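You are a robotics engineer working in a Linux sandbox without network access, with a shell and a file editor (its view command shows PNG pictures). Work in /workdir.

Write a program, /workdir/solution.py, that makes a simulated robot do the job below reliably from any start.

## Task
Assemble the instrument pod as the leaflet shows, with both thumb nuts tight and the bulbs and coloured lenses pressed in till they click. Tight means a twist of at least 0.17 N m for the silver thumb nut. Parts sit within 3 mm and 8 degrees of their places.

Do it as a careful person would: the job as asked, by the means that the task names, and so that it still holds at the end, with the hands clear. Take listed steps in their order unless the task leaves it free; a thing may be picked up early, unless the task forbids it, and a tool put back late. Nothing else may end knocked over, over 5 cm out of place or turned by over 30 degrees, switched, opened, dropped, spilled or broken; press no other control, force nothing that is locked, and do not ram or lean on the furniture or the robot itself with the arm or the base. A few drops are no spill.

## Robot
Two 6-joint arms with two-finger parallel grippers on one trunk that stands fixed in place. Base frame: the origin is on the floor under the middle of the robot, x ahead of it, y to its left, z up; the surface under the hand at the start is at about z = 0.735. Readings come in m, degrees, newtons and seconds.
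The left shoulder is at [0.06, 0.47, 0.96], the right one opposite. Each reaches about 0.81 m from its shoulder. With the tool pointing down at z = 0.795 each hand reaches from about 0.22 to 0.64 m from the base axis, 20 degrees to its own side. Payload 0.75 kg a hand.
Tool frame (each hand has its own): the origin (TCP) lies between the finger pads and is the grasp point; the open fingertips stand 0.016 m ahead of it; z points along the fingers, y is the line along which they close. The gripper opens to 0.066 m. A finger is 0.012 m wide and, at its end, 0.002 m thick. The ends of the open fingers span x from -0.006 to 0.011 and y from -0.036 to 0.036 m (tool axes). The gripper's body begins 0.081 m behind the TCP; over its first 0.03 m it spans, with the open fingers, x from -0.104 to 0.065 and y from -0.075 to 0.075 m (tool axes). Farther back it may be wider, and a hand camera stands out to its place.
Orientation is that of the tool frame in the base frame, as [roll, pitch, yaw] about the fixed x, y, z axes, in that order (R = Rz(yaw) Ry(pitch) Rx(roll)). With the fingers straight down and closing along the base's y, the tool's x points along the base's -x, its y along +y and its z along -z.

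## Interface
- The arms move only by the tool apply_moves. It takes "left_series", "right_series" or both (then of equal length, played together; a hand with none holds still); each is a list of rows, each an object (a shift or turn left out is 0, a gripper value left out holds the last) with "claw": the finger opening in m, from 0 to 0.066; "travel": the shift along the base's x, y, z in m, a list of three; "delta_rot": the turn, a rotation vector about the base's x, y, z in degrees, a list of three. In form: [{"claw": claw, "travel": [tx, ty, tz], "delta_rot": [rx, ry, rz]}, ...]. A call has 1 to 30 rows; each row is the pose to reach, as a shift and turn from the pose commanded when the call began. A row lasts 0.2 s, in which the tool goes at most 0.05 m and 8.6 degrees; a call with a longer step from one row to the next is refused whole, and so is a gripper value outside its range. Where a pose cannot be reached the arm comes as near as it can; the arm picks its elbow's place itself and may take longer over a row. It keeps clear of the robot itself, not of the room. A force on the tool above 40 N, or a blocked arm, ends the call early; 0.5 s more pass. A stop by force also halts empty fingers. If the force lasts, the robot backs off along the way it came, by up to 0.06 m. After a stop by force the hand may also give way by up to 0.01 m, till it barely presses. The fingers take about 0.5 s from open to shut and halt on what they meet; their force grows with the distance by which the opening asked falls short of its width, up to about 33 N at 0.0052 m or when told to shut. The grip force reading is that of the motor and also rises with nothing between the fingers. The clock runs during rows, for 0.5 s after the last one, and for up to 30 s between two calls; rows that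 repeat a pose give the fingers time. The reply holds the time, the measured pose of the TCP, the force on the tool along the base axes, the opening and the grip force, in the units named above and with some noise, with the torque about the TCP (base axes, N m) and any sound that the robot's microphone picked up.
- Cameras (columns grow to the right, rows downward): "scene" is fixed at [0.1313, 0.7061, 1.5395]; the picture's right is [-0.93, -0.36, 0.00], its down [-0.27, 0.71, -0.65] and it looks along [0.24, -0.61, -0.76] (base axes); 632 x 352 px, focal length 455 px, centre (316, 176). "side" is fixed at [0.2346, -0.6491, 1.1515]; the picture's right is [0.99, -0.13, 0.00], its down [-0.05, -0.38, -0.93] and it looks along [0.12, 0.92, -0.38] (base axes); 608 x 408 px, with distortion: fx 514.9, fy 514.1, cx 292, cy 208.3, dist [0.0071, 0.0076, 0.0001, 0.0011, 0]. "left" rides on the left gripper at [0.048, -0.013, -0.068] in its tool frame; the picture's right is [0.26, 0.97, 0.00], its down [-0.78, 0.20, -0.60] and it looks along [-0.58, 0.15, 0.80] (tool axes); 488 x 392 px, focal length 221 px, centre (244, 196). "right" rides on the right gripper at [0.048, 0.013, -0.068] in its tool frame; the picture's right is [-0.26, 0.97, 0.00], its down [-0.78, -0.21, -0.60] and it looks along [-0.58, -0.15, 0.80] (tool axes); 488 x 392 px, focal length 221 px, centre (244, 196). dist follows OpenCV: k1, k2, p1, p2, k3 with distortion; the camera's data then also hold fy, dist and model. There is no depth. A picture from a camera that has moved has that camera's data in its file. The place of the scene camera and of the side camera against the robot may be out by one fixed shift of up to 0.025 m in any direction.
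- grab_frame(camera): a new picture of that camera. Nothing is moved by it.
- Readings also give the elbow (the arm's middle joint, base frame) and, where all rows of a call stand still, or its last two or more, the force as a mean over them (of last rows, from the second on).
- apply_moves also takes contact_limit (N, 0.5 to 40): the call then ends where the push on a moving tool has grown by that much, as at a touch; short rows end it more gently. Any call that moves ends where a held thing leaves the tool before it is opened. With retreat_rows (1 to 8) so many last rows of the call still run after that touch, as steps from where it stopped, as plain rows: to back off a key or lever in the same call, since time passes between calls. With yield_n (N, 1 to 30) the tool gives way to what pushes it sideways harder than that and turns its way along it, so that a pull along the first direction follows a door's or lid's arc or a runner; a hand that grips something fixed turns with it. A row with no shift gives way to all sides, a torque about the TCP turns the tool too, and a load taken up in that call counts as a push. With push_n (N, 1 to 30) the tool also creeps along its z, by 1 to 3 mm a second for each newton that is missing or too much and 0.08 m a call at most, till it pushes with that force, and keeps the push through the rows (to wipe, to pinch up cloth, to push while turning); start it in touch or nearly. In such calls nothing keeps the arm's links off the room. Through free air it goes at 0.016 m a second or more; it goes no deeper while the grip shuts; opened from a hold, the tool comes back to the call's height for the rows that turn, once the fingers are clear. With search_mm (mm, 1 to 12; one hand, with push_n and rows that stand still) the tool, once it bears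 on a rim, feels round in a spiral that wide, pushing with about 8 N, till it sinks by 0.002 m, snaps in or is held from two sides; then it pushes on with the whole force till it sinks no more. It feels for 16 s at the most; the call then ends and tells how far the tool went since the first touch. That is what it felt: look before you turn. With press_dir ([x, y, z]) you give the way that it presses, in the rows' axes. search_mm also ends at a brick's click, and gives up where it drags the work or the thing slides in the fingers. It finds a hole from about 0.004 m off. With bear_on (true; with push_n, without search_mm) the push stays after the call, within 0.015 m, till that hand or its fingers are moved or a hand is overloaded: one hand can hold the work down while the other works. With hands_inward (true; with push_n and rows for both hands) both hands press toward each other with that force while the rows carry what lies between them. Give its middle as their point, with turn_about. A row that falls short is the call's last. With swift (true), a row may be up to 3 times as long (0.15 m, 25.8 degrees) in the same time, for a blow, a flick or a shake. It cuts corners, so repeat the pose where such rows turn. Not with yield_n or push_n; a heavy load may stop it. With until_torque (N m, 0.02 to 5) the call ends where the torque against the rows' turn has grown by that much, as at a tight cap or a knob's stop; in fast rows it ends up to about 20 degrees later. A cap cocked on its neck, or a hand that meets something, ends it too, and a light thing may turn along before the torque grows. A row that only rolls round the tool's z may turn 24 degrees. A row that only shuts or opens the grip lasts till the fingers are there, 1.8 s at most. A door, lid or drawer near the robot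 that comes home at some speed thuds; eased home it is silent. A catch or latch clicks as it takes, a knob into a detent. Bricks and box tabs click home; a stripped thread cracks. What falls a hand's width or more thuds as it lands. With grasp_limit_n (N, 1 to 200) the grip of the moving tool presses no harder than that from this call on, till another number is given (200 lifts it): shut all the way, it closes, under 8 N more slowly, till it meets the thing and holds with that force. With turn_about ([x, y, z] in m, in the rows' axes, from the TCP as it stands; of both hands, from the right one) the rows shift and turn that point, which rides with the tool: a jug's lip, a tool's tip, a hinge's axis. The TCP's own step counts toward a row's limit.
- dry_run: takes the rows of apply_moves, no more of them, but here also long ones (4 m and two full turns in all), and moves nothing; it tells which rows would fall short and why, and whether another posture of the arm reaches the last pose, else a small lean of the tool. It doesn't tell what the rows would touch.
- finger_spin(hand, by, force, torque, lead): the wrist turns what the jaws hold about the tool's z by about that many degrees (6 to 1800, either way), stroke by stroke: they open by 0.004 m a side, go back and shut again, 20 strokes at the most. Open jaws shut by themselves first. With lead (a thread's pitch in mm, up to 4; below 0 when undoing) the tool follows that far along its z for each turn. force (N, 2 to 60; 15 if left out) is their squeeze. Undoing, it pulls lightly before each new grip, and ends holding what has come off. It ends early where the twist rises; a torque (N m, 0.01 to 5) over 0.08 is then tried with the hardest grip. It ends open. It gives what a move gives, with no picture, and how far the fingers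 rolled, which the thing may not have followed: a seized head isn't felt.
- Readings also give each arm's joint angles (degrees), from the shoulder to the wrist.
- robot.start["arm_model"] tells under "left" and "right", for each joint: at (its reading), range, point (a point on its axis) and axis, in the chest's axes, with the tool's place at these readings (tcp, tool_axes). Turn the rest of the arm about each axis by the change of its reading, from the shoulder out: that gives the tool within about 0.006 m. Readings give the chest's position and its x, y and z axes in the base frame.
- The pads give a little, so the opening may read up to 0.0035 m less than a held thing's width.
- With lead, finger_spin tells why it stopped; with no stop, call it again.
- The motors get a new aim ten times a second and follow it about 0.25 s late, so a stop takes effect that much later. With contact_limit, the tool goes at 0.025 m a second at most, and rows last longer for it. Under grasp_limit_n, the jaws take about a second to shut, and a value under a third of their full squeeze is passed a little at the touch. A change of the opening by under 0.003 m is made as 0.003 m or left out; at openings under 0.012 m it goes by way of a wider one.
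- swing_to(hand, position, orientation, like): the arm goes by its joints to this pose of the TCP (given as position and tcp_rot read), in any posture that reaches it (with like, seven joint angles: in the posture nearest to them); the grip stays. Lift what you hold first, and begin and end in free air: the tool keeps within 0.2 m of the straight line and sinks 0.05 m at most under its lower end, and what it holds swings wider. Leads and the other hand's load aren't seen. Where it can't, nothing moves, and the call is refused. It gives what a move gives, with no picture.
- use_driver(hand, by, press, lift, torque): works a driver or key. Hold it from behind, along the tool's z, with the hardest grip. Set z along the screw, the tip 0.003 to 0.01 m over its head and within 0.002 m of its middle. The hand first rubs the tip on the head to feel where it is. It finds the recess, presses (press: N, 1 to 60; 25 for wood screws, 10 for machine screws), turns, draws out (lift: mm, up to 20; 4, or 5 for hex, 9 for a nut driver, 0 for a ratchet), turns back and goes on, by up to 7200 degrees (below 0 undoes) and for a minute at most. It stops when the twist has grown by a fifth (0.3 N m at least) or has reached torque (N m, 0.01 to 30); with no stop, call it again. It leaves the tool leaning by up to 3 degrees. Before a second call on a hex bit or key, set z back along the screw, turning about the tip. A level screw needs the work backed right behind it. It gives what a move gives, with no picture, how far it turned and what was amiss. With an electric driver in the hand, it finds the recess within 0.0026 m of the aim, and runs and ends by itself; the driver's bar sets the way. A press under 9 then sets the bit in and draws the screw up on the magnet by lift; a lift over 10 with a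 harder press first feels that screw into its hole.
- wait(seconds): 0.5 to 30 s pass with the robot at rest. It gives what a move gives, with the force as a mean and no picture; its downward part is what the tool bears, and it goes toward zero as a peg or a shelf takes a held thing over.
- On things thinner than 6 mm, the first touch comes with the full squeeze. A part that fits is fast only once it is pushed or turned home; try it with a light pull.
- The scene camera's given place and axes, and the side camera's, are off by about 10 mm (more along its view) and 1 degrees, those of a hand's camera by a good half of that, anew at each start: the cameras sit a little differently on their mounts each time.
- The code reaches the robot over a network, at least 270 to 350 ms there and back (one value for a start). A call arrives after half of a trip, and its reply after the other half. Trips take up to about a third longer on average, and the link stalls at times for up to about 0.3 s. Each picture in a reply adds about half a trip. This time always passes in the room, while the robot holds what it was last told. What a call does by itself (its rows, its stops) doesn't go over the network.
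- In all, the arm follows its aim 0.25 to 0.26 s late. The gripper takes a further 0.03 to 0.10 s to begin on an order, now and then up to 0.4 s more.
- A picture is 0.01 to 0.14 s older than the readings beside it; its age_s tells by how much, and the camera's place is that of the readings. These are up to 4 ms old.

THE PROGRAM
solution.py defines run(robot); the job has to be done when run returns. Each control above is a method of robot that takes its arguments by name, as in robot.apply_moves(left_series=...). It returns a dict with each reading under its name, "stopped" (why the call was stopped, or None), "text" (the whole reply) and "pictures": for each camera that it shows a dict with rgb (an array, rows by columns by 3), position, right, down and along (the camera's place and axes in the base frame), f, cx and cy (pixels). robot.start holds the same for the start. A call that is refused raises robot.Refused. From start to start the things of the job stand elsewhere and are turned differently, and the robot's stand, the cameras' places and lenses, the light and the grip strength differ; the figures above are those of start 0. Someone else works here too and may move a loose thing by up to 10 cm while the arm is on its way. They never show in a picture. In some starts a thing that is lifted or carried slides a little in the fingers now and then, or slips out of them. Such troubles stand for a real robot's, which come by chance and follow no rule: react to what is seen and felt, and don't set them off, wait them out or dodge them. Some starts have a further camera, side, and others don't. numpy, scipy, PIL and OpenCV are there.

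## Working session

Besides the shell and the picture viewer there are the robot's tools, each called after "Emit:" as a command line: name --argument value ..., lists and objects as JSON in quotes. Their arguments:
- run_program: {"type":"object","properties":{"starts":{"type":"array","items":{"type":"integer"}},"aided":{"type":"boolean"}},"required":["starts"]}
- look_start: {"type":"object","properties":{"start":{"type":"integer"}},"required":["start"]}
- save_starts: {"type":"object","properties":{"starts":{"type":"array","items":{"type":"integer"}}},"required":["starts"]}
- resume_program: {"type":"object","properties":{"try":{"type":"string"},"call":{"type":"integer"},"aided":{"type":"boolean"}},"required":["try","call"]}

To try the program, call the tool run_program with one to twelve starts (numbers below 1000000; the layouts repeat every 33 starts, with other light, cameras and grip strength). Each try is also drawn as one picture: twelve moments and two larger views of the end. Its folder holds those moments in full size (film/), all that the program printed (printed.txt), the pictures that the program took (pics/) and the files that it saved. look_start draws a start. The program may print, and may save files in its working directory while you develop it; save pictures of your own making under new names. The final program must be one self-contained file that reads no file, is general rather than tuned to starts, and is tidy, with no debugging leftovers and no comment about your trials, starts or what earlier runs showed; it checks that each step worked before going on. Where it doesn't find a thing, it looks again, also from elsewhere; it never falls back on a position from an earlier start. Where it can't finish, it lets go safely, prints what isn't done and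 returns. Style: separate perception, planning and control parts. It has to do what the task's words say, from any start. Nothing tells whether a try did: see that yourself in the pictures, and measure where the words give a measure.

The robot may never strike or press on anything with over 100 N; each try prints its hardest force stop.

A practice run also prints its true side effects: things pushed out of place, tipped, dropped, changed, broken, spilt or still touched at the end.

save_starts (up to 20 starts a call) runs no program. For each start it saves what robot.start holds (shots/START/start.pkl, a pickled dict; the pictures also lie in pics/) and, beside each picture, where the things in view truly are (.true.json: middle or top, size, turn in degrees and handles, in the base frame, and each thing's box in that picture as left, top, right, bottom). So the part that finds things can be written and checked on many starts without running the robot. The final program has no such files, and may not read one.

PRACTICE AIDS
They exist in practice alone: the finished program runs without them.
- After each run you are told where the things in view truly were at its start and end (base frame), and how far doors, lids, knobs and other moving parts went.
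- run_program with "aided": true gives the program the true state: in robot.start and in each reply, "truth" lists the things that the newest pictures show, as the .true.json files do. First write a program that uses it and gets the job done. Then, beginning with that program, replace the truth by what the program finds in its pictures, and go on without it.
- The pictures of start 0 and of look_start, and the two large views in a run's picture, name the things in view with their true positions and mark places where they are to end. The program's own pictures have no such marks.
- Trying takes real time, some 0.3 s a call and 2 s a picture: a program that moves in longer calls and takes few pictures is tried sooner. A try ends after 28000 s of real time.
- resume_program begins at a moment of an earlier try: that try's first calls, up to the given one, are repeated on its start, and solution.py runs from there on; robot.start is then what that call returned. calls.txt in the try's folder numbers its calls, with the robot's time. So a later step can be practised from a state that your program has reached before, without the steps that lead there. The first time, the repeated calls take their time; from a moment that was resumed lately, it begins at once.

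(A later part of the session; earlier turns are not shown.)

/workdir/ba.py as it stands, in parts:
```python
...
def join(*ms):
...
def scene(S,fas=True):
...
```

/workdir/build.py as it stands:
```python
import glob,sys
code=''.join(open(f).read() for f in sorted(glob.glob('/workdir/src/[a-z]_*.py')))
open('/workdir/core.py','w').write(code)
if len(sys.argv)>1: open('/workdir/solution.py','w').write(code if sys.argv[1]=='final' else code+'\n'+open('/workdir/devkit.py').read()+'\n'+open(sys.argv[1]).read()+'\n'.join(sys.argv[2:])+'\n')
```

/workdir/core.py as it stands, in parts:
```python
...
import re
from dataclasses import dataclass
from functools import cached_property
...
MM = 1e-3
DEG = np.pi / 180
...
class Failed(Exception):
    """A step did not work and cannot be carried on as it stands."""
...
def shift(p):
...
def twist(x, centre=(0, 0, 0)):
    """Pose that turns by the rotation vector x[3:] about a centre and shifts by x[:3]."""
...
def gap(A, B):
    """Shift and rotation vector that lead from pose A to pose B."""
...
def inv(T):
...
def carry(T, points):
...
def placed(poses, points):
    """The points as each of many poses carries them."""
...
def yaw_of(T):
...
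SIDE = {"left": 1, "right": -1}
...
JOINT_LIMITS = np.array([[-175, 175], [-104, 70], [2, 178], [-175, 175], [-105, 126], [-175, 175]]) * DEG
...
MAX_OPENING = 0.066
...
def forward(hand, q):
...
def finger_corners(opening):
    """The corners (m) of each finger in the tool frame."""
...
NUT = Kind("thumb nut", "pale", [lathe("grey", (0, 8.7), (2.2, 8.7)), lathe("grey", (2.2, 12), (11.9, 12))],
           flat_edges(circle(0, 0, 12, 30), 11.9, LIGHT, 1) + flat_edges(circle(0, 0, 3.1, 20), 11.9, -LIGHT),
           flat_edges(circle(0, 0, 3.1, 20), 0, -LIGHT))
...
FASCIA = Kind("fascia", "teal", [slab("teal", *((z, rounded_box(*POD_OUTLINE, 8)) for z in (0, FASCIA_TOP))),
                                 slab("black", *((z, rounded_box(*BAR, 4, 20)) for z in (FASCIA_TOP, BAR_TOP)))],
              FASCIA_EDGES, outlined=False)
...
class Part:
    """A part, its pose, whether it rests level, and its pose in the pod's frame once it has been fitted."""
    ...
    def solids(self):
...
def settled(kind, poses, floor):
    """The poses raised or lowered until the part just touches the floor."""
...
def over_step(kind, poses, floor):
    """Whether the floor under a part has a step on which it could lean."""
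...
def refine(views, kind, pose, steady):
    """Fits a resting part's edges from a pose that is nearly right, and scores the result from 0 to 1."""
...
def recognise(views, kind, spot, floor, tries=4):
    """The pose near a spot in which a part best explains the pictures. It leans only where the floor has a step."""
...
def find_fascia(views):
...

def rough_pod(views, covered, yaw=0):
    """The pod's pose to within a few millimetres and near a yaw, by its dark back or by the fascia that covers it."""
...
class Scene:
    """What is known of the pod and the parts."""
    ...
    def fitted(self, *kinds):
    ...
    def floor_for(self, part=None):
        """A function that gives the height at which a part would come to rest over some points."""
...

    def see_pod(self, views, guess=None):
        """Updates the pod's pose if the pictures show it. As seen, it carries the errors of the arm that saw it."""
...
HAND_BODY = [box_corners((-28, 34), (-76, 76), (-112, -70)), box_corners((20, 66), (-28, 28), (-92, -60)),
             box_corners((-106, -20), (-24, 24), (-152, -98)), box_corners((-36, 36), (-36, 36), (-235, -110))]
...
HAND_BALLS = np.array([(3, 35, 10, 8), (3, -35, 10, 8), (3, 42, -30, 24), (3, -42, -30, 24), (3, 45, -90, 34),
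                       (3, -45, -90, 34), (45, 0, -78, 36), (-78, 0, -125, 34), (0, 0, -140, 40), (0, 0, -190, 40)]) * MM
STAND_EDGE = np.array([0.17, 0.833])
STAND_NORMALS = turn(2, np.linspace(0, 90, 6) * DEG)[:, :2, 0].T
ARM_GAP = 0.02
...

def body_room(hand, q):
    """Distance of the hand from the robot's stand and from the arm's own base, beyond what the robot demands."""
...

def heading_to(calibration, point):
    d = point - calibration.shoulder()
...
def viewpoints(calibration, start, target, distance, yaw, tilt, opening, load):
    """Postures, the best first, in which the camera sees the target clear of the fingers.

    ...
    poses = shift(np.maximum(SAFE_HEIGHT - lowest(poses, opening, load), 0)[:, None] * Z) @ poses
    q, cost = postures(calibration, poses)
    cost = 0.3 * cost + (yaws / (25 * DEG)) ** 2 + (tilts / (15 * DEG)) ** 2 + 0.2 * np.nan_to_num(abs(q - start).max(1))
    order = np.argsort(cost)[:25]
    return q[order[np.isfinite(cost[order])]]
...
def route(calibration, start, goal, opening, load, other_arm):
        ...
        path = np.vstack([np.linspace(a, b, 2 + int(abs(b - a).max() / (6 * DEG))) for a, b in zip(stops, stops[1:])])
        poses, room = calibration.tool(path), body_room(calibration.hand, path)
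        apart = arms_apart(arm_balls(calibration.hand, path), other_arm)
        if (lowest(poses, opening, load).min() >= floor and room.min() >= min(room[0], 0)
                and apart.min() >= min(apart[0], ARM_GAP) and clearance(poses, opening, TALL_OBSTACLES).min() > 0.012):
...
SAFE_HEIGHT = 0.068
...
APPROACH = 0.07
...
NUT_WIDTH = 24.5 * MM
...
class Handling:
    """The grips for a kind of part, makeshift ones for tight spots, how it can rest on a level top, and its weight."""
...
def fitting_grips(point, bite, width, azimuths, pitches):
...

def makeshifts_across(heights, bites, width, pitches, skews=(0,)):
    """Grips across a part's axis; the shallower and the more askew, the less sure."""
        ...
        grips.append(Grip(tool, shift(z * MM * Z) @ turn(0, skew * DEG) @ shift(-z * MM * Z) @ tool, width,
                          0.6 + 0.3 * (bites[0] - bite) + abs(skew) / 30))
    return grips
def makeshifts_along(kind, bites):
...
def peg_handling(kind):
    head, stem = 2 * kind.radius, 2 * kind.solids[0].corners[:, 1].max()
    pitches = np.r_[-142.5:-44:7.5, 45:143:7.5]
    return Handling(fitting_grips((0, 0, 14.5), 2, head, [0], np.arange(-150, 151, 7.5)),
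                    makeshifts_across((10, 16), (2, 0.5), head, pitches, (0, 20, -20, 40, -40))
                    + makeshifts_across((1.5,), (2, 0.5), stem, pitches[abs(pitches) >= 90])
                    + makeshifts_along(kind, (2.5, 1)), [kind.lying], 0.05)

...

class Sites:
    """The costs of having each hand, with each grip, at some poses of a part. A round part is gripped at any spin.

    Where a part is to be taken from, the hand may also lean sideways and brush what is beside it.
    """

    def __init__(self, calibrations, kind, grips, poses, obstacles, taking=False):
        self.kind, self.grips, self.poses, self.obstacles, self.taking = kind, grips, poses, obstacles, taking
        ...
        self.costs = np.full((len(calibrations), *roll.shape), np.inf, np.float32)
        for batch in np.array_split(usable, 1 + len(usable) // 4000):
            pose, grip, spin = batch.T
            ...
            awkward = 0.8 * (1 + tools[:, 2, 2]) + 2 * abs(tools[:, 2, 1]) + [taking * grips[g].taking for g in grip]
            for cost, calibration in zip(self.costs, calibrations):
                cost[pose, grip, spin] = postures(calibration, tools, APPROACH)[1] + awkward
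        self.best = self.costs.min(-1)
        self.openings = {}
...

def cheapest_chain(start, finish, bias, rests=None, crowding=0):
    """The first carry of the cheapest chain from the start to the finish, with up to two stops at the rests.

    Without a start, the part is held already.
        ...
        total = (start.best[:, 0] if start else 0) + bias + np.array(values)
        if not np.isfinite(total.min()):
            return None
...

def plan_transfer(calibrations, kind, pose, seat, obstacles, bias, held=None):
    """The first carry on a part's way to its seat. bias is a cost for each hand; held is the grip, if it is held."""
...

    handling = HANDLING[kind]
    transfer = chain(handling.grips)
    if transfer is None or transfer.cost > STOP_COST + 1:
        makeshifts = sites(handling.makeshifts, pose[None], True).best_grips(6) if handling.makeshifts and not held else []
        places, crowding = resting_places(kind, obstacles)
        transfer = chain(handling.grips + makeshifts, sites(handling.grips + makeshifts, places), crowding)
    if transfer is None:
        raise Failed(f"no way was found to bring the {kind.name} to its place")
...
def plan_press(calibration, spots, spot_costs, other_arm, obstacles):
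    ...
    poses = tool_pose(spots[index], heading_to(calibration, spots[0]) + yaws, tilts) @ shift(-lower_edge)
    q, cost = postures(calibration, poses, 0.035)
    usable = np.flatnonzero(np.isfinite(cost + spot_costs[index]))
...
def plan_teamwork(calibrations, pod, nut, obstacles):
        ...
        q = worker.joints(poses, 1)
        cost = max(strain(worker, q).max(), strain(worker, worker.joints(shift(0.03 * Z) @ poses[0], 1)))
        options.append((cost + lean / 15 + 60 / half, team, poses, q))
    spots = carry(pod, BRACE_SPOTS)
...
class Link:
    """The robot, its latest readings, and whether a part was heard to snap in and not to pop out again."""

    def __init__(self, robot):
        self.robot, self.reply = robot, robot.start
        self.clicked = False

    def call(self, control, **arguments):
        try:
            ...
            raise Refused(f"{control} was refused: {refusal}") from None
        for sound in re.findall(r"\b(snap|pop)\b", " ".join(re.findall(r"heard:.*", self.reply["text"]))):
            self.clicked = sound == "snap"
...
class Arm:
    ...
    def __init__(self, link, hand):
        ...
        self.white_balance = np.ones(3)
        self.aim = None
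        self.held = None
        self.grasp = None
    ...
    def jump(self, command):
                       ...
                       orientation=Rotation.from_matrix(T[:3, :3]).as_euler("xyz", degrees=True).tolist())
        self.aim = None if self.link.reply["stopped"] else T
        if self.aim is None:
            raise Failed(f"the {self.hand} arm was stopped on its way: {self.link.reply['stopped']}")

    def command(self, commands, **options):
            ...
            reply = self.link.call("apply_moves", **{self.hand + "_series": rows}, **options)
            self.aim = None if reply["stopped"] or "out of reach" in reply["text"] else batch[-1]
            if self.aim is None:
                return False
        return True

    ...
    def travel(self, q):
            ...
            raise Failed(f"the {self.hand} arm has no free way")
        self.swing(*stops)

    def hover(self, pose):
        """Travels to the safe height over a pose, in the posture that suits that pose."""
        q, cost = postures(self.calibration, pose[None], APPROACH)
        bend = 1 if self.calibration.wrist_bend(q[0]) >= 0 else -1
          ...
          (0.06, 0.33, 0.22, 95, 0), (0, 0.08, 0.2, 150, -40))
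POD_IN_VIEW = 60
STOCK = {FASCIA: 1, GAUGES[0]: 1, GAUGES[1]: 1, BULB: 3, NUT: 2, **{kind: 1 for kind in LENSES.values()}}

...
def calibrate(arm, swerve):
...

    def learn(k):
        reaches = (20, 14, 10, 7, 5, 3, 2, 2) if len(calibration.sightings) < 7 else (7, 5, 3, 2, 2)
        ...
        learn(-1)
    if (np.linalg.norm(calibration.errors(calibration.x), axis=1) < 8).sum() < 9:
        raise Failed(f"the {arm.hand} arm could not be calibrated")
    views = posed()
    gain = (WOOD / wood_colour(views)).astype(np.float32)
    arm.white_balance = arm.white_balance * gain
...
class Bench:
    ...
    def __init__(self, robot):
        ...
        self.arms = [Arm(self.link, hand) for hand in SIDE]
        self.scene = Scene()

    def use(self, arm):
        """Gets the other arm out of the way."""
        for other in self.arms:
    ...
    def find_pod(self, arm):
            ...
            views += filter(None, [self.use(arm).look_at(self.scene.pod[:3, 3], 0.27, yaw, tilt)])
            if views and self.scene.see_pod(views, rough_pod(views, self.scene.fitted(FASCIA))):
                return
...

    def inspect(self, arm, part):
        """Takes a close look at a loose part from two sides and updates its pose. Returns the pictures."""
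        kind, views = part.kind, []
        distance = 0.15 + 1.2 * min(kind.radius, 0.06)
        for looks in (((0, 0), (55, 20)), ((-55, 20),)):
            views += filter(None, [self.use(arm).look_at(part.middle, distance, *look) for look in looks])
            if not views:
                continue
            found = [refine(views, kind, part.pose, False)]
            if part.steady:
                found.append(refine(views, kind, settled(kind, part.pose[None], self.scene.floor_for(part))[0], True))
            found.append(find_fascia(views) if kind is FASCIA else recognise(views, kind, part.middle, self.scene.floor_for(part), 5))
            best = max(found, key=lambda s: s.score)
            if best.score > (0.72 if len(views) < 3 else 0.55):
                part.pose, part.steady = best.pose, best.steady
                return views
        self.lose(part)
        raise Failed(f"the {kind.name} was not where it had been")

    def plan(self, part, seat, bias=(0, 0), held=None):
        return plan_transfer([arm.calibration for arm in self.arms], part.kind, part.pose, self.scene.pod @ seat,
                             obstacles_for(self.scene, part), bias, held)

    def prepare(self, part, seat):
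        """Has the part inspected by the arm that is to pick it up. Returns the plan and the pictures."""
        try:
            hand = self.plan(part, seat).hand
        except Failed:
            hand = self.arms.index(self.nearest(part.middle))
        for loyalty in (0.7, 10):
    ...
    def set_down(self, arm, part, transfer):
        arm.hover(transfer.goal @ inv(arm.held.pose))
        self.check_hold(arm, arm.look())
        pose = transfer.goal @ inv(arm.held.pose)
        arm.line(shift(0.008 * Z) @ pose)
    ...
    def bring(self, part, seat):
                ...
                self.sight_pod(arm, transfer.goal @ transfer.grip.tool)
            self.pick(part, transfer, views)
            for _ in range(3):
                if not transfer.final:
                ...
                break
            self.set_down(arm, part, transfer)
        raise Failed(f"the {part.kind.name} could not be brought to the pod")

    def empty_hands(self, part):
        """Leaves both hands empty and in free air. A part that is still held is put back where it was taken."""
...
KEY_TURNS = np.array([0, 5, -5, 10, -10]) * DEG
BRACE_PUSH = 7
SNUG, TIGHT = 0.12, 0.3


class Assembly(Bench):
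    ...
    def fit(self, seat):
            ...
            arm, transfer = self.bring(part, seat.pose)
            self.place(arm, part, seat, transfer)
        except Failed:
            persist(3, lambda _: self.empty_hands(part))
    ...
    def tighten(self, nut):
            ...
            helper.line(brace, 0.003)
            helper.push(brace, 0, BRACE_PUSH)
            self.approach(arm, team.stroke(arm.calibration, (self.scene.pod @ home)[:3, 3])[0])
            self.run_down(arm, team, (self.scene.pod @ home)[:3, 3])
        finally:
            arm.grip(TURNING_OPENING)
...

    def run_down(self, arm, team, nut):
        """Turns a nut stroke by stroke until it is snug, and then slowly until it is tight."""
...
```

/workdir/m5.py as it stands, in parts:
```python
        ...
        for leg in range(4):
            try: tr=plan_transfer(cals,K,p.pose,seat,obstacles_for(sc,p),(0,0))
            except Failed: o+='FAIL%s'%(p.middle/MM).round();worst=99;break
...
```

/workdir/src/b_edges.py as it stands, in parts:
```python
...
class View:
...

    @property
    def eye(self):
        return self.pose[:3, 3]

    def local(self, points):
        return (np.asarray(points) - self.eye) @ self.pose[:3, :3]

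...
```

```bash
cd /workdir && cat > a.py <<'E'
from ed import *
# ---------------- planning
sub('f','''STAND_EDGE = np.array([0.17, 0.833])
''','''KEEP_OUT_FRONT = 0.177
''')
between('f','def body_room','def heading_to','''def stand_room(tools, front, opening):
    """Distance of the hand from the edge of the robot's stand, for tool poses in the arm's frame."""
    return np.min([((placed(tools, corners)[..., ::2] - (front, STAND_TOP + 3 * MM)) @ STAND_NORMALS).min(-2).max(-1)
                   for corners in (*finger_corners(opening), *HAND_BODY)], 0)


def body_room(calibration, q, opening):
    """Room to spare between the hand and the robot itself: truly, and by the readings, which the robot goes by."""
    read, true = forward(calibration.hand, q), inv(calibration.base()) @ calibration.tool(q)
    around = placed(read, HAND_BALLS[:, :3]) - shoulder(calibration.hand)
    around[..., 2] = np.maximum(around[..., 2] - 0.05, 0)
    return np.min([stand_room(read, KEEP_OUT_FRONT, opening), stand_room(true, calibration.stand_front + 2 * MM, opening),
                   (np.linalg.norm(around, axis=-1) - 0.112 - HAND_BALLS[:, 3]).min(-1)], 0)


def strain(calibration, q, opening, spare=0.0):
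    """How awkward postures are: near a limit, the straight elbow or wrist, or the robot. Inf if impossible."""
    margin = np.minimum(q - JOINT_LIMITS[:, 0], JOINT_LIMITS[:, 1] - q).min(-1)
    stretch, bend, room = q[..., 2], abs(calibration.wrist_bend(q)), np.zeros(margin.shape)
    possible = (margin > 4 * DEG) & (stretch > 22 * DEG) & (bend > 10 * DEG)
    room[possible] = body_room(calibration, q[possible], opening) - spare
    cost = (ramp(margin, 25 * DEG, 4 * DEG) ** 2 + 3 * ramp(stretch, 55 * DEG, 22 * DEG) ** 2
            + 3 * ramp(bend, 35 * DEG, 10 * DEG) ** 2 + 2 * ramp(room, 0.025, 0) ** 2)
    return np.where(room > 0, cost, np.inf)


def postures(calibration, poses, opening, lift=0.0, spare=0.0):
    """For each pose the easier of the arm's two postures, and its strain there and on a lift from there."""
    options = []
    for bend in (1, -1):
        q = [calibration.joints(shift(h * Z) @ poses, bend) for h in sorted({0.0, lift})]
        steady = abs(q[-1] - q[0]).max(-1) < 45 * DEG
        cost = np.max([strain(calibration, p, opening, spare) for p in q], 0)
        options.append((q[0], np.where(steady, cost + 0.3 * ramp(abs(q[0][..., 3]), 60 * DEG, 170 * DEG), np.inf)))
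    (q_a, cost_a), (q_b, cost_b) = options
    return np.where((cost_a <= cost_b)[..., None], q_a, q_b), np.minimum(cost_a, cost_b)


''')
sub('f','''the camera sees the target clear of the fingers.''','''the camera sees the target clear of the fingers and the stand.''')
sub('f','''    q, cost = postures(calibration, poses)
    cost = 0.3 * cost + (yaws / (25 * DEG)) ** 2 + (tilts / (15 * DEG)) ** 2 + 0.2 * np.nan_to_num(abs(q - start).max(1))
''','''    q, cost = postures(calibration, poses, opening, spare=0.012)
    cost = 0.3 * cost + (yaws / (25 * DEG)) ** 2 + (tilts / (15 * DEG)) ** 2
    cost += 0.2 * np.nan_to_num(abs(q - start).max(1))
    if target[2] < SAFE_HEIGHT:
        cost[calibration.past_stand((poses @ calibration.mount())[:, :3, 3], target) < 0.01] = np.inf
''')
sub('f','body_room(calibration.hand, path)','body_room(calibration, path, opening)')
sub('f','room.min() >= min(room[0], 0)','room.min() >= min(room[0], room[-1], 0.012) - 2 * MM')
sub('f','''    return Handling(fitting_grips((0, 0, 14.5), 2, head, [0], np.arange(-150, 151, 7.5)),
                    makeshifts_across((10, 16), (2, 0.5), head, pitches, (0, 20, -20, 40, -40))
                    + makeshifts_across((1.5,), (2, 0.5), stem, pitches[abs(pitches) >= 90])
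                    + makeshifts_along(kind, (2.5, 1)), [kind.lying], 0.05)''','''    by_stem = makeshifts_across((0,), (2, 0.5), head - 2.4 * MM, pitches[abs(pitches) > 90], cost=2.2)
    return Handling(fitting_grips((0, 0, 14.5), 2, head, [0], np.arange(-150, 151, 7.5)),
                    makeshifts_across((10, 16), (2, 0.5), head, pitches, (0, 20, -20, 40, -40)) + by_stem
                    + makeshifts_along(kind, (2.5, 1)), [kind.lying], 0.05)''')
sub('f','''    head, stem = 2 * kind.radius, 2 * kind.solids[0].corners[:, 1].max()
    pitches = np.r_[-142.5:-44:7.5, 45:143:7.5]
''','''    """Fingers that shut on the stem may catch the head's rim instead, so that grip's width lies between the two."""
    head, pitches = 2 * kind.radius, np.r_[-142.5:-44:7.5, 45:143:7.5]
''')
sub('f','skews=(0,)):','skews=(0,), cost=0.6):')
sub('f','0.6 + 0.3 * (bites[0] - bite) + abs(skew) / 30','cost + 0.3 * (bites[0] - bite) + abs(skew) / 30')
sub('f','''    Where a part is to be taken from, the hand may also lean sideways and brush what is beside it.
    """

    def __init__(self, calibrations, kind, grips, poses, obstacles, taking=False):''','''    Where a part is to be taken from, the hand may also lean sideways and brush what is beside it. Poses like those
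    in which a hand has failed before (misses, for each hand) cost more.
    """

    def __init__(self, calibrations, kind, grips, poses, obstacles, misses, taking=False):''')
sub('f','''            for cost, calibration in zip(self.costs, calibrations):
                cost[pose, grip, spin] = postures(calibration, tools, APPROACH)[1] + awkward
''','''            for cost, calibration, missed in zip(self.costs, calibrations, misses):
                cost[pose, grip, spin] = (postures(calibration, tools, opening, APPROACH)[1] + awkward
                                          + sum(2 * likeness(tools, miss) for miss in missed))
''')
sub('f','''        for batch in np.array_split(usable''','''        opening = min(grips[0].width + 12 * MM, MAX_OPENING)
        for batch in np.array_split(usable''')
sub('f','''class Sites:''','''def likeness(poses, other):
    """1 where poses equal another, falling to 0 at some 30 degrees or 4 cm from it."""
    return ramp(np.linalg.norm((poses - other) * (1, 1, 1, 20), axis=(1, 2)), 0.8, 0)


class Sites:''')
sub('f','''def cheapest_chain(start, finish, bias, rests=None, crowding=0):
    """The first carry of the cheapest chain from the start to the finish, with up to two stops at the rests.
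''','''def cheapest_chain(start, finish, bias, least_stops, rests=None, crowding=0):
    """The first carry of the cheapest chain from the start to the finish, with up to two stops at the rests.
''')
sub('f','''        if not np.isfinite(total.min()):''','''        total[:least_stops] = np.inf
        if not np.isfinite(total.min()):''')
between('f','def plan_transfer','    handling = HANDLING[kind]','''def plan_transfer(calibrations, part, seat, obstacles, misses, bias, held=None):
    """The first carry on a part's way to its seat. bias is a cost for each hand; held is the grip, if it is held.

    A gauge that has toppled is stood on the board first, where its dial shows how it is turned.
    """
    kind, pose = part.kind, part.pose
    least_stops = int(kind.keyed and pose[2, 2] < 0.5)

    def sites(grips, poses, taking=False):
        return Sites(calibrations, kind, grips, poses, obstacles, misses, taking)

    def chain(grips, *rests):
        first = np.where([held in (None, grip) for grip in grips], np.array(bias)[:, None], np.inf)
        start = None if held else sites(grips, pose[None], True)
        return cheapest_chain(start, sites(grips, seat[None]), first, least_stops, *rests)

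''')
sub('f','''        makeshifts = sites(handling.makeshifts, pose[None], True).best_grips(6) if handling.makeshifts and not held else []
        places, crowding = resting_places(kind, obstacles)
        transfer = chain(handling.grips + makeshifts, sites(handling.grips + makeshifts, places), crowding)
''','''        grips = handling.grips
        if handling.makeshifts and not held:
            grips = grips + sites(handling.makeshifts, pose[None], True).best_grips(6)
        places, crowding = resting_places(kind, obstacles)
        transfer = chain(grips, sites(grips, places), crowding)
''')
sub('f','q, cost = postures(calibration, poses, 0.035)','q, cost = postures(calibration, poses, 0, 0.035)')
sub('f','''        cost = max(strain(worker, q).max(), strain(worker, worker.joints(shift(0.03 * Z) @ poses[0], 1)))
''','''        cost = strain(worker, np.vstack([q, worker.joints(shift(0.03 * Z) @ poses[:1], 1)]), TURNING_OPENING).max()
''')
# ---------------- control
sub('g','''    """The robot, its latest readings, and whether a part was heard to snap in and not to pop out again."""
''','''    """The robot and its latest readings.

    It keeps the hands' commanded poses, which any stop makes unknown, and whether a part was heard to snap in and
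    not to pop out again.
    """
''')
sub('g','''        self.clicked = False

''','''        self.aims = {}
        self.clicked = False

''')
sub('g','''        for sound in re.findall''','''        if self.reply["stopped"]:
            self.aims.clear()
        for sound in re.findall''')
sub('g','''        self.aim = None
        self.held = None''','''        self.held = None''')
sub('g','''    @property
    def bend(self):''','''    @property
    def aim(self):
        return self.link.aims.get(self.hand)

    @property
    def bend(self):''')
sub('g','''        self.aim = None if self.link.reply["stopped"] else T
        if self.aim is None:
            raise Failed(f"the {self.hand} arm was stopped on its way: {self.link.reply['stopped']}")
''','''        if self.link.reply["stopped"]:
            raise Failed(f"the {self.hand} arm was stopped on its way: {self.link.reply['stopped']}")
        self.link.aims[self.hand] = T
''')
sub('g','''            self.aim = None if reply["stopped"] or "out of reach" in reply["text"] else batch[-1]
            if self.aim is None:
                return False
''','''            if reply["stopped"] or "out of reach" in reply["text"]:
                self.link.aims.pop(self.hand, None)
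                return False
            self.link.aims[self.hand] = batch[-1]
''')
sub('g','postures(self.calibration, pose[None], APPROACH)','postures(self.calibration, pose[None], min(self.opening, 0.02), APPROACH)')
sub('g','''        q, cost = postures(''','''        q, _ = postures(''')
sub('g','''                self.swing(*stops)
                return self.look()
''','''                self.swing(*stops)
                view = self.look()
                view.hidden |= self.calibration.past_stand(view.eye, view.pixel_points()) < 3 * MM
                return view
''')
# ---------------- task
between('h','    def learn(k):','    if (np.linalg.norm(calibration.errors','''    def learn(k, pod, doubt=MM):
        reaches = (20, 14, 10, 7, 5, 3, 2, 2) if len(calibration.sightings) < 7 else (7, 5, 3, 2, 2)
        fit, pod = fit_camera(posed()[k], pod, doubt, reaches)
        if fit.share > 0.6:
            calibration.add(shots[k][1], fit)
        return pod

    first = shots[0][0]
    fingers = View(np.max([v.rgb for v, _ in shots], 0), first.focal, first.centre, calibration.mount())
    mount = fit_mount(fingers, arm.opening)
    calibration.add(None, mount)
    board = find_board(posed())
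    if mount.share < 0.7 or board is None:
        raise Failed(f"the {arm.hand} camera did not make out the fingers and the board")
    calibration.rough_base = inv(board) @ calibration.rough_base
    pod = rough_pod(posed(), False)
    if np.linalg.norm(pod[:3, 3]) < 0.012 and abs(yaw_of(pod)) < 7 * DEG:
        pod = learn(0, np.eye(4))
    else:
        pod = learn(0, pod, 5 * MM)
    if len(calibration.sightings) < 2:
        raise Failed(f"the {arm.hand} camera's picture did not match the board")
    for k in range(1, len(shots)):
        learn(k, pod)
    for shot in tour(arm, SURVEY, swerve):
        shots.append(shot)
        learn(-1, pod)
''')
sub('h','''    views = posed()
    gain =''','''    if arm.look_at(carry(calibration.base(), (STAND_FRONT - 0.01, 0.15 * SIDE[arm.hand], STAND_TOP)), 0.2):
        calibration.stand_front = find_stand(arm.look(), calibration.base())
    views = posed()
    gain =''')
sub('h','''        self.scene = Scene()

''','''        self.scene = Scene()
        self.misses = [[] for _ in SIDE]

''')
sub('h','rough_pod(views, self.scene.fitted(FASCIA))','self.scene.guess_pod(views)')
sub('e','''    def see_pod(self''','''    def guess_pod(self, views):
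        return rough_pod(views, self.fitted(FASCIA), yaw_of(self.pod))

    def see_pod(self''')
between('h','    def inspect(self','    def prepare(self','''    def inspect(self, arm, part):
        """Takes a close look at a loose part from two sides or more and updates its pose. Returns the pictures."""
        kind, views, floor = part.kind, [], self.scene.floor_for(part)
        distance = 0.15 + 1.2 * min(kind.radius, 0.06)
        for looks, least_views, enough in INSPECTION:
            views += filter(None, [self.use(arm).look_at(part.middle, distance, *look) for look in looks])
            if len(views) < least_views:
                continue
            best = find_again(views, part, floor)
            if best.score > enough:
                part.pose, part.steady = best.pose, best.steady
                return views
            if best.score < 0.15:
                break
        self.lose(part)
        raise Failed(f"the {kind.name} was not where it had been")

    def plan(self, part, seat, bias=(0, 0), held=None):
        return plan_transfer([arm.calibration for arm in self.arms], part, self.scene.pod @ seat,
                             obstacles_for(self.scene, part), self.misses, bias, held)

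    @contextmanager
    def trying(self, transfer, tool):
        """Notes the tool's pose as one to avoid if what is done there fails."""
        self.misses[transfer.hand].append(tool)
        yield
        self.misses[transfer.hand].pop()

''')
sub('a','from dataclasses import','from contextlib import contextmanager\nfrom dataclasses import')
sub('h','''POD_IN_VIEW = 60
''','''INSPECTION = ((((0, 0), (55, 20)), 2, 0.72), (((-55, 20),), 2, 0.62), (((110, 20), (-110, 20)), 1, 0.5))
POD_IN_VIEW = 60
''')
sub('e','''def rough_pod''','''def find_again(views, part, floor):
    """The best sighting of a part about where it was believed to be."""
    kind, rest = part.kind, settled(part.kind, part.pose[None], floor)
    found = [find_fascia(views) if kind is FASCIA else recognise(views, kind, part.middle, floor, 6)]
    if part.steady:
        found.append(refine(views, kind, rest[0], True))
    if over_step(kind, rest, floor)[0]:
        found.append(refine(views, kind, part.pose, False))
    return max(found, key=lambda s: s.score)


def rough_pod''')
sub('h','''            self.pick(part, transfer, views)
''','''            with self.trying(transfer, transfer.start @ transfer.grip.approach):
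                self.pick(part, transfer, views)
''')
sub('h','''                arm.hover(transfer.goal @ inv(arm.held.pose))
                self.watch_pod(arm)
''','''                with self.trying(transfer, transfer.goal @ transfer.grip.tool):
                    arm.hover(transfer.goal @ inv(arm.held.pose))
                self.watch_pod(arm)
''')
sub('h','''            self.set_down(arm, part, transfer)
''','''            with self.trying(transfer, transfer.goal @ transfer.grip.tool):
                self.set_down(arm, part, transfer)
''')
sub('h','''            self.place(arm, part, seat, transfer)
''','''            with self.trying(transfer, transfer.goal @ transfer.grip.tool):
                self.place(arm, part, seat, transfer)
''')
sub('h','''BRACE_PUSH = 7
SNUG, TIGHT = 0.12, 0.3
''','''BRACE_PUSH = 9
SNUG, TIGHT = 0.12, 0.22
''')
sub('h','''            helper.push(brace, 0, BRACE_PUSH)
            self.approach(arm, team.stroke(arm.calibration, (self.scene.pod @ home)[:3, 3])[0])
            self.run_down(arm, team, (self.scene.pod @ home)[:3, 3])
''','''            helper.push(brace, 0, BRACE_PUSH)
            self.approach(arm, team.stroke(arm.calibration, (self.scene.pod @ home)[:3, 3])[0])
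            self.run_down(arm, team, (self.scene.pod @ home)[:3, 3], lambda: helper.push(brace, 0, BRACE_PUSH))
''')
between('h','    def run_down(self',None,'''    def stroke(self, arm, poses, torque):
        """Grips a nut, turns it along the poses or until it resists with a torque, and comes back open.

        Says whether it resisted.
        """
        arm.settle(poses[0], 1.2 * MM)
        arm.grip(0)
        if not arm.grips(NUT_WIDTH):
            raise Failed("the fingers missed the thumb nut")
        if not arm.sweep(poses[1:], 2, until_torque=torque) and "torque" not in (self.link.reply["stopped"] or ""):
            raise Failed("the fingers slipped off the thumb nut")
        resisted = bool(self.link.reply["stopped"])
        arm.grip(TURNING_OPENING)
        done = np.linalg.norm(poses[:, :3, :3] - arm.pose[:3, :3], axis=(1, 2)).argmin()
        arm.sweep(poses[np.linspace(done, 0, 2 + int(np.linalg.norm(gap(poses[done], poses[0])[3:]) / (8 * DEG)), dtype=int)])
        return resisted

    def run_down(self, arm, team, nut, brace):
        """Turns a nut fast until it is snug, and then slowly until it has twice resisted a tight twist.

        A stop also ends the other hand's push, which brace() renews.
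        """
        fast = team.stroke(arm.calibration, nut, 2 + int(team.half / 4.2))
        slow = team.stroke(arm.calibration, nut, 24, 40)
        slow_strokes = tight = 0
        for _ in range(12 + int(1500 / team.half)):
            if not slow_strokes:
                resisted = self.stroke(arm, fast, SNUG)
                slow_strokes = 4 * resisted
            else:
                resisted = self.stroke(arm, slow, TIGHT)
                slow_strokes, tight = slow_strokes - (not resisted), tight + resisted
            if tight == 2:
                return
            if resisted:
                brace()
        raise Failed("the thumb nut did not get tight")

    def build(self, to_do):
        """Works through a list of seats, and takes each off it when it is done."""
        self.survey()
        while to_do:
            self.misses = [[] for _ in SIDE]
            part = persist(7, lambda _: self.fit(to_do[0]))
            if part.kind is NUT:
                persist(5, lambda _: self.tighten(part))
            to_do.pop(0)

    def withdraw(self):
        """Lets go of whatever is still held, as low as the hand can safely get, and takes both hands away."""
        for arm in self.arms:
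            try:
                if arm.held:
                    self.put_back(arm, Part(arm.held.kind, arm.held.pose))
                arm.rise()
                arm.park()
            except Failed as trouble:
                print(f"The {arm.hand} hand was not taken away: {trouble}")


def run(robot):
    job, to_do = Assembly(robot), list(SEATS)
    try:
        job.build(to_do)
        print("The instrument pod is assembled.")
    except Failed as trouble:
        print(f"Stopped because {trouble}. Not done: {', '.join(seat.kind.name for seat in to_do)}.")
    job.withdraw()
''')
between('h','    def empty_hands','\n\n# ====','''    def put_back(self, arm, part):
        """Sets the held part down where it was taken."""
        arm.rise()
        arm.hover(arm.grasp.tool)
        arm.line(shift(0.008 * Z) @ arm.grasp.tool)
        arm.line(arm.grasp.tool, 0.003)
        self.let_go(arm, part, arm.grasp.opening)

    def empty_hands(self, part):
        """Leaves both hands empty and in free air. A part that has slipped out is looked for."""
        for arm in self.arms:
            if arm.held:
                arm.grip(0)
            if arm.holds():
                self.put_back(arm, part)
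            elif arm.held:
                part.pose, arm.held = arm.pose @ arm.held.pose, None
                arm.rise()
                arm.grip(MAX_OPENING)
                self.lose(part)
            arm.rise()
''')
sub('m5.py','plan_transfer(cals,K,p.pose,seat,obstacles_for(sc,p),(0,0))','plan_transfer(cals,p,seat,obstacles_for(sc,p),([],[]),(0,0))')
E
python3 a.py && python3 build.py && python3 lint.py; (python3 m5.py 24 28 1 8 30 > m5a.txt 2>&1 &  python3 m5.py 0 2 4 9 11 > m5b.txt 2>&1; wait); cat m5a.txt m5b.txt
```

```text
unused local hole in board_edges
unused local opening in finger_corners
unused local bare in wood_colour
unused local edges_for in fit_shape
unused local reach in lambda
unused local step in probes
unused local ring in best_views
unused local total in tint_share
unused local count in tint_share
unused local floor in find_parts
unused local kinds in fitted
unused local kinds in loose
unused local inside_pod in take_stock
unused local known in take_stock
unused local ring in stands_at
unused local outline in wall
unused local tools in stand_room
unused local front in stand_room
unused local calibration in postures
unused local poses in postures
unused local opening in postures
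unused local spare in postures
unused local bend in postures
unused local middle in with_crossings
unused local point in fitting_grips
unused local bite in fitting_grips
unused local width in fitting_grips
unused local pitches in fitting_grips
unused local kind in makeshifts_along
unused local bites in makeshifts_along
unused local spots in resting_places
unused local last in command
unused local q in push
unused local yaw in search
unused local tilt in search
unused local arm in inspect
unused local distance in inspect
unused: []
odd attrs: set()
long: [(757, 125), (941, 125), (1252, 121), (1302, 123), (1323, 122), (1449, 124), (2501, 126)] 2555
24 25s bulb:L-30/-30*1.3(4.6)L52/-38(1.4)
28 24s bulb:L30/30*1.9(6.5)L52/-38(2.1) bulb:R30/30*1.3(4.9)R52/-38(1.7) gree:L-23/-23*1.3(3.9)L45/-45(0.6)
1 19s bulb:L15/0*0.8(3.8)L45/-45(1.5)
8 29s bulb:L-15/-15*0.6(3.6)L45/-45(1.4) blue:L-40/52*2.2(6.6)L45/-45(0.7)
30 13s blue:R-40/45*0.6(3.6)R45/-45(0.7) red :R38/38*1.3(5.1)R45/-45(0.6)
0 18s red :L38/38*1.0(7.9)L45/-45(0.6)
2 21s red :R30/0*1.8(5.3)R45/-45(0.6)
4 12s red :R30/0*0.8(3.1)R45/-45(0.7)
9 19s bulb:L-21r15/-15*1.0(5.0)R45/-45(1.6)
11 26s bulb:L30/30*1.9(4.8)L45/-45(1.1) red :L-15/0*0.8(3.0)L45/-45(0.6)
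```

```bash
cd /workdir; ls; wc -l src/*.py x4.py x6.py; cat build.py
```

```text
D.pkl
D2.pkl
M.pkl
M2.pkl
RUNS.pkl
S.pkl
__pycache__
a.py
an1.py
an2.py
an3.py
an4.py
an5.py
b.py
ba.py
ba2.py
build.py
core.py
devkit.py
dv.py
ed.py
fing.py
fing2.py
lib0.py
lint.py
m1.py
m10.py
m11.py
m12.py
m13.py
m2.py
m3.py
m4.py
m5.py
m5a.txt
m5b.txt
m6.py
m7.py
m8.py
m9.py
mon.sh
mont.py
pics
runs
shots
solution.py
src
src_017
src_020
start0
sv.py
t1.py
t2.py
truth.py
v
vis0.py
x1.py
x2.py
x3.py
x4.py
x5.py
x6.py
x7.py
   192 src/a_geometry.py
   172 src/b_edges.py
   106 src/c_shapes.py
   262 src/d_calibration.py
   508 src/e_parts.py
   496 src/f_planning.py
   266 src/g_control.py
   552 src/h_task.py
    90 x4.py
    20 x6.py
  2664 total
import glob,sys
code=''.join(open(f).read() for f in sorted(glob.glob('/workdir/src/[a-z]_*.py')))
open('/workdir/core.py','w').write(code)
if len(sys.argv)>1: open('/workdir/solution.py','w').write(code if sys.argv[1]=='final' else code+'\n'+open('/workdir/devkit.py').read()+'\n'+open(sys.argv[1]).read()+'\n'.join(sys.argv[2:])+'\n')
```

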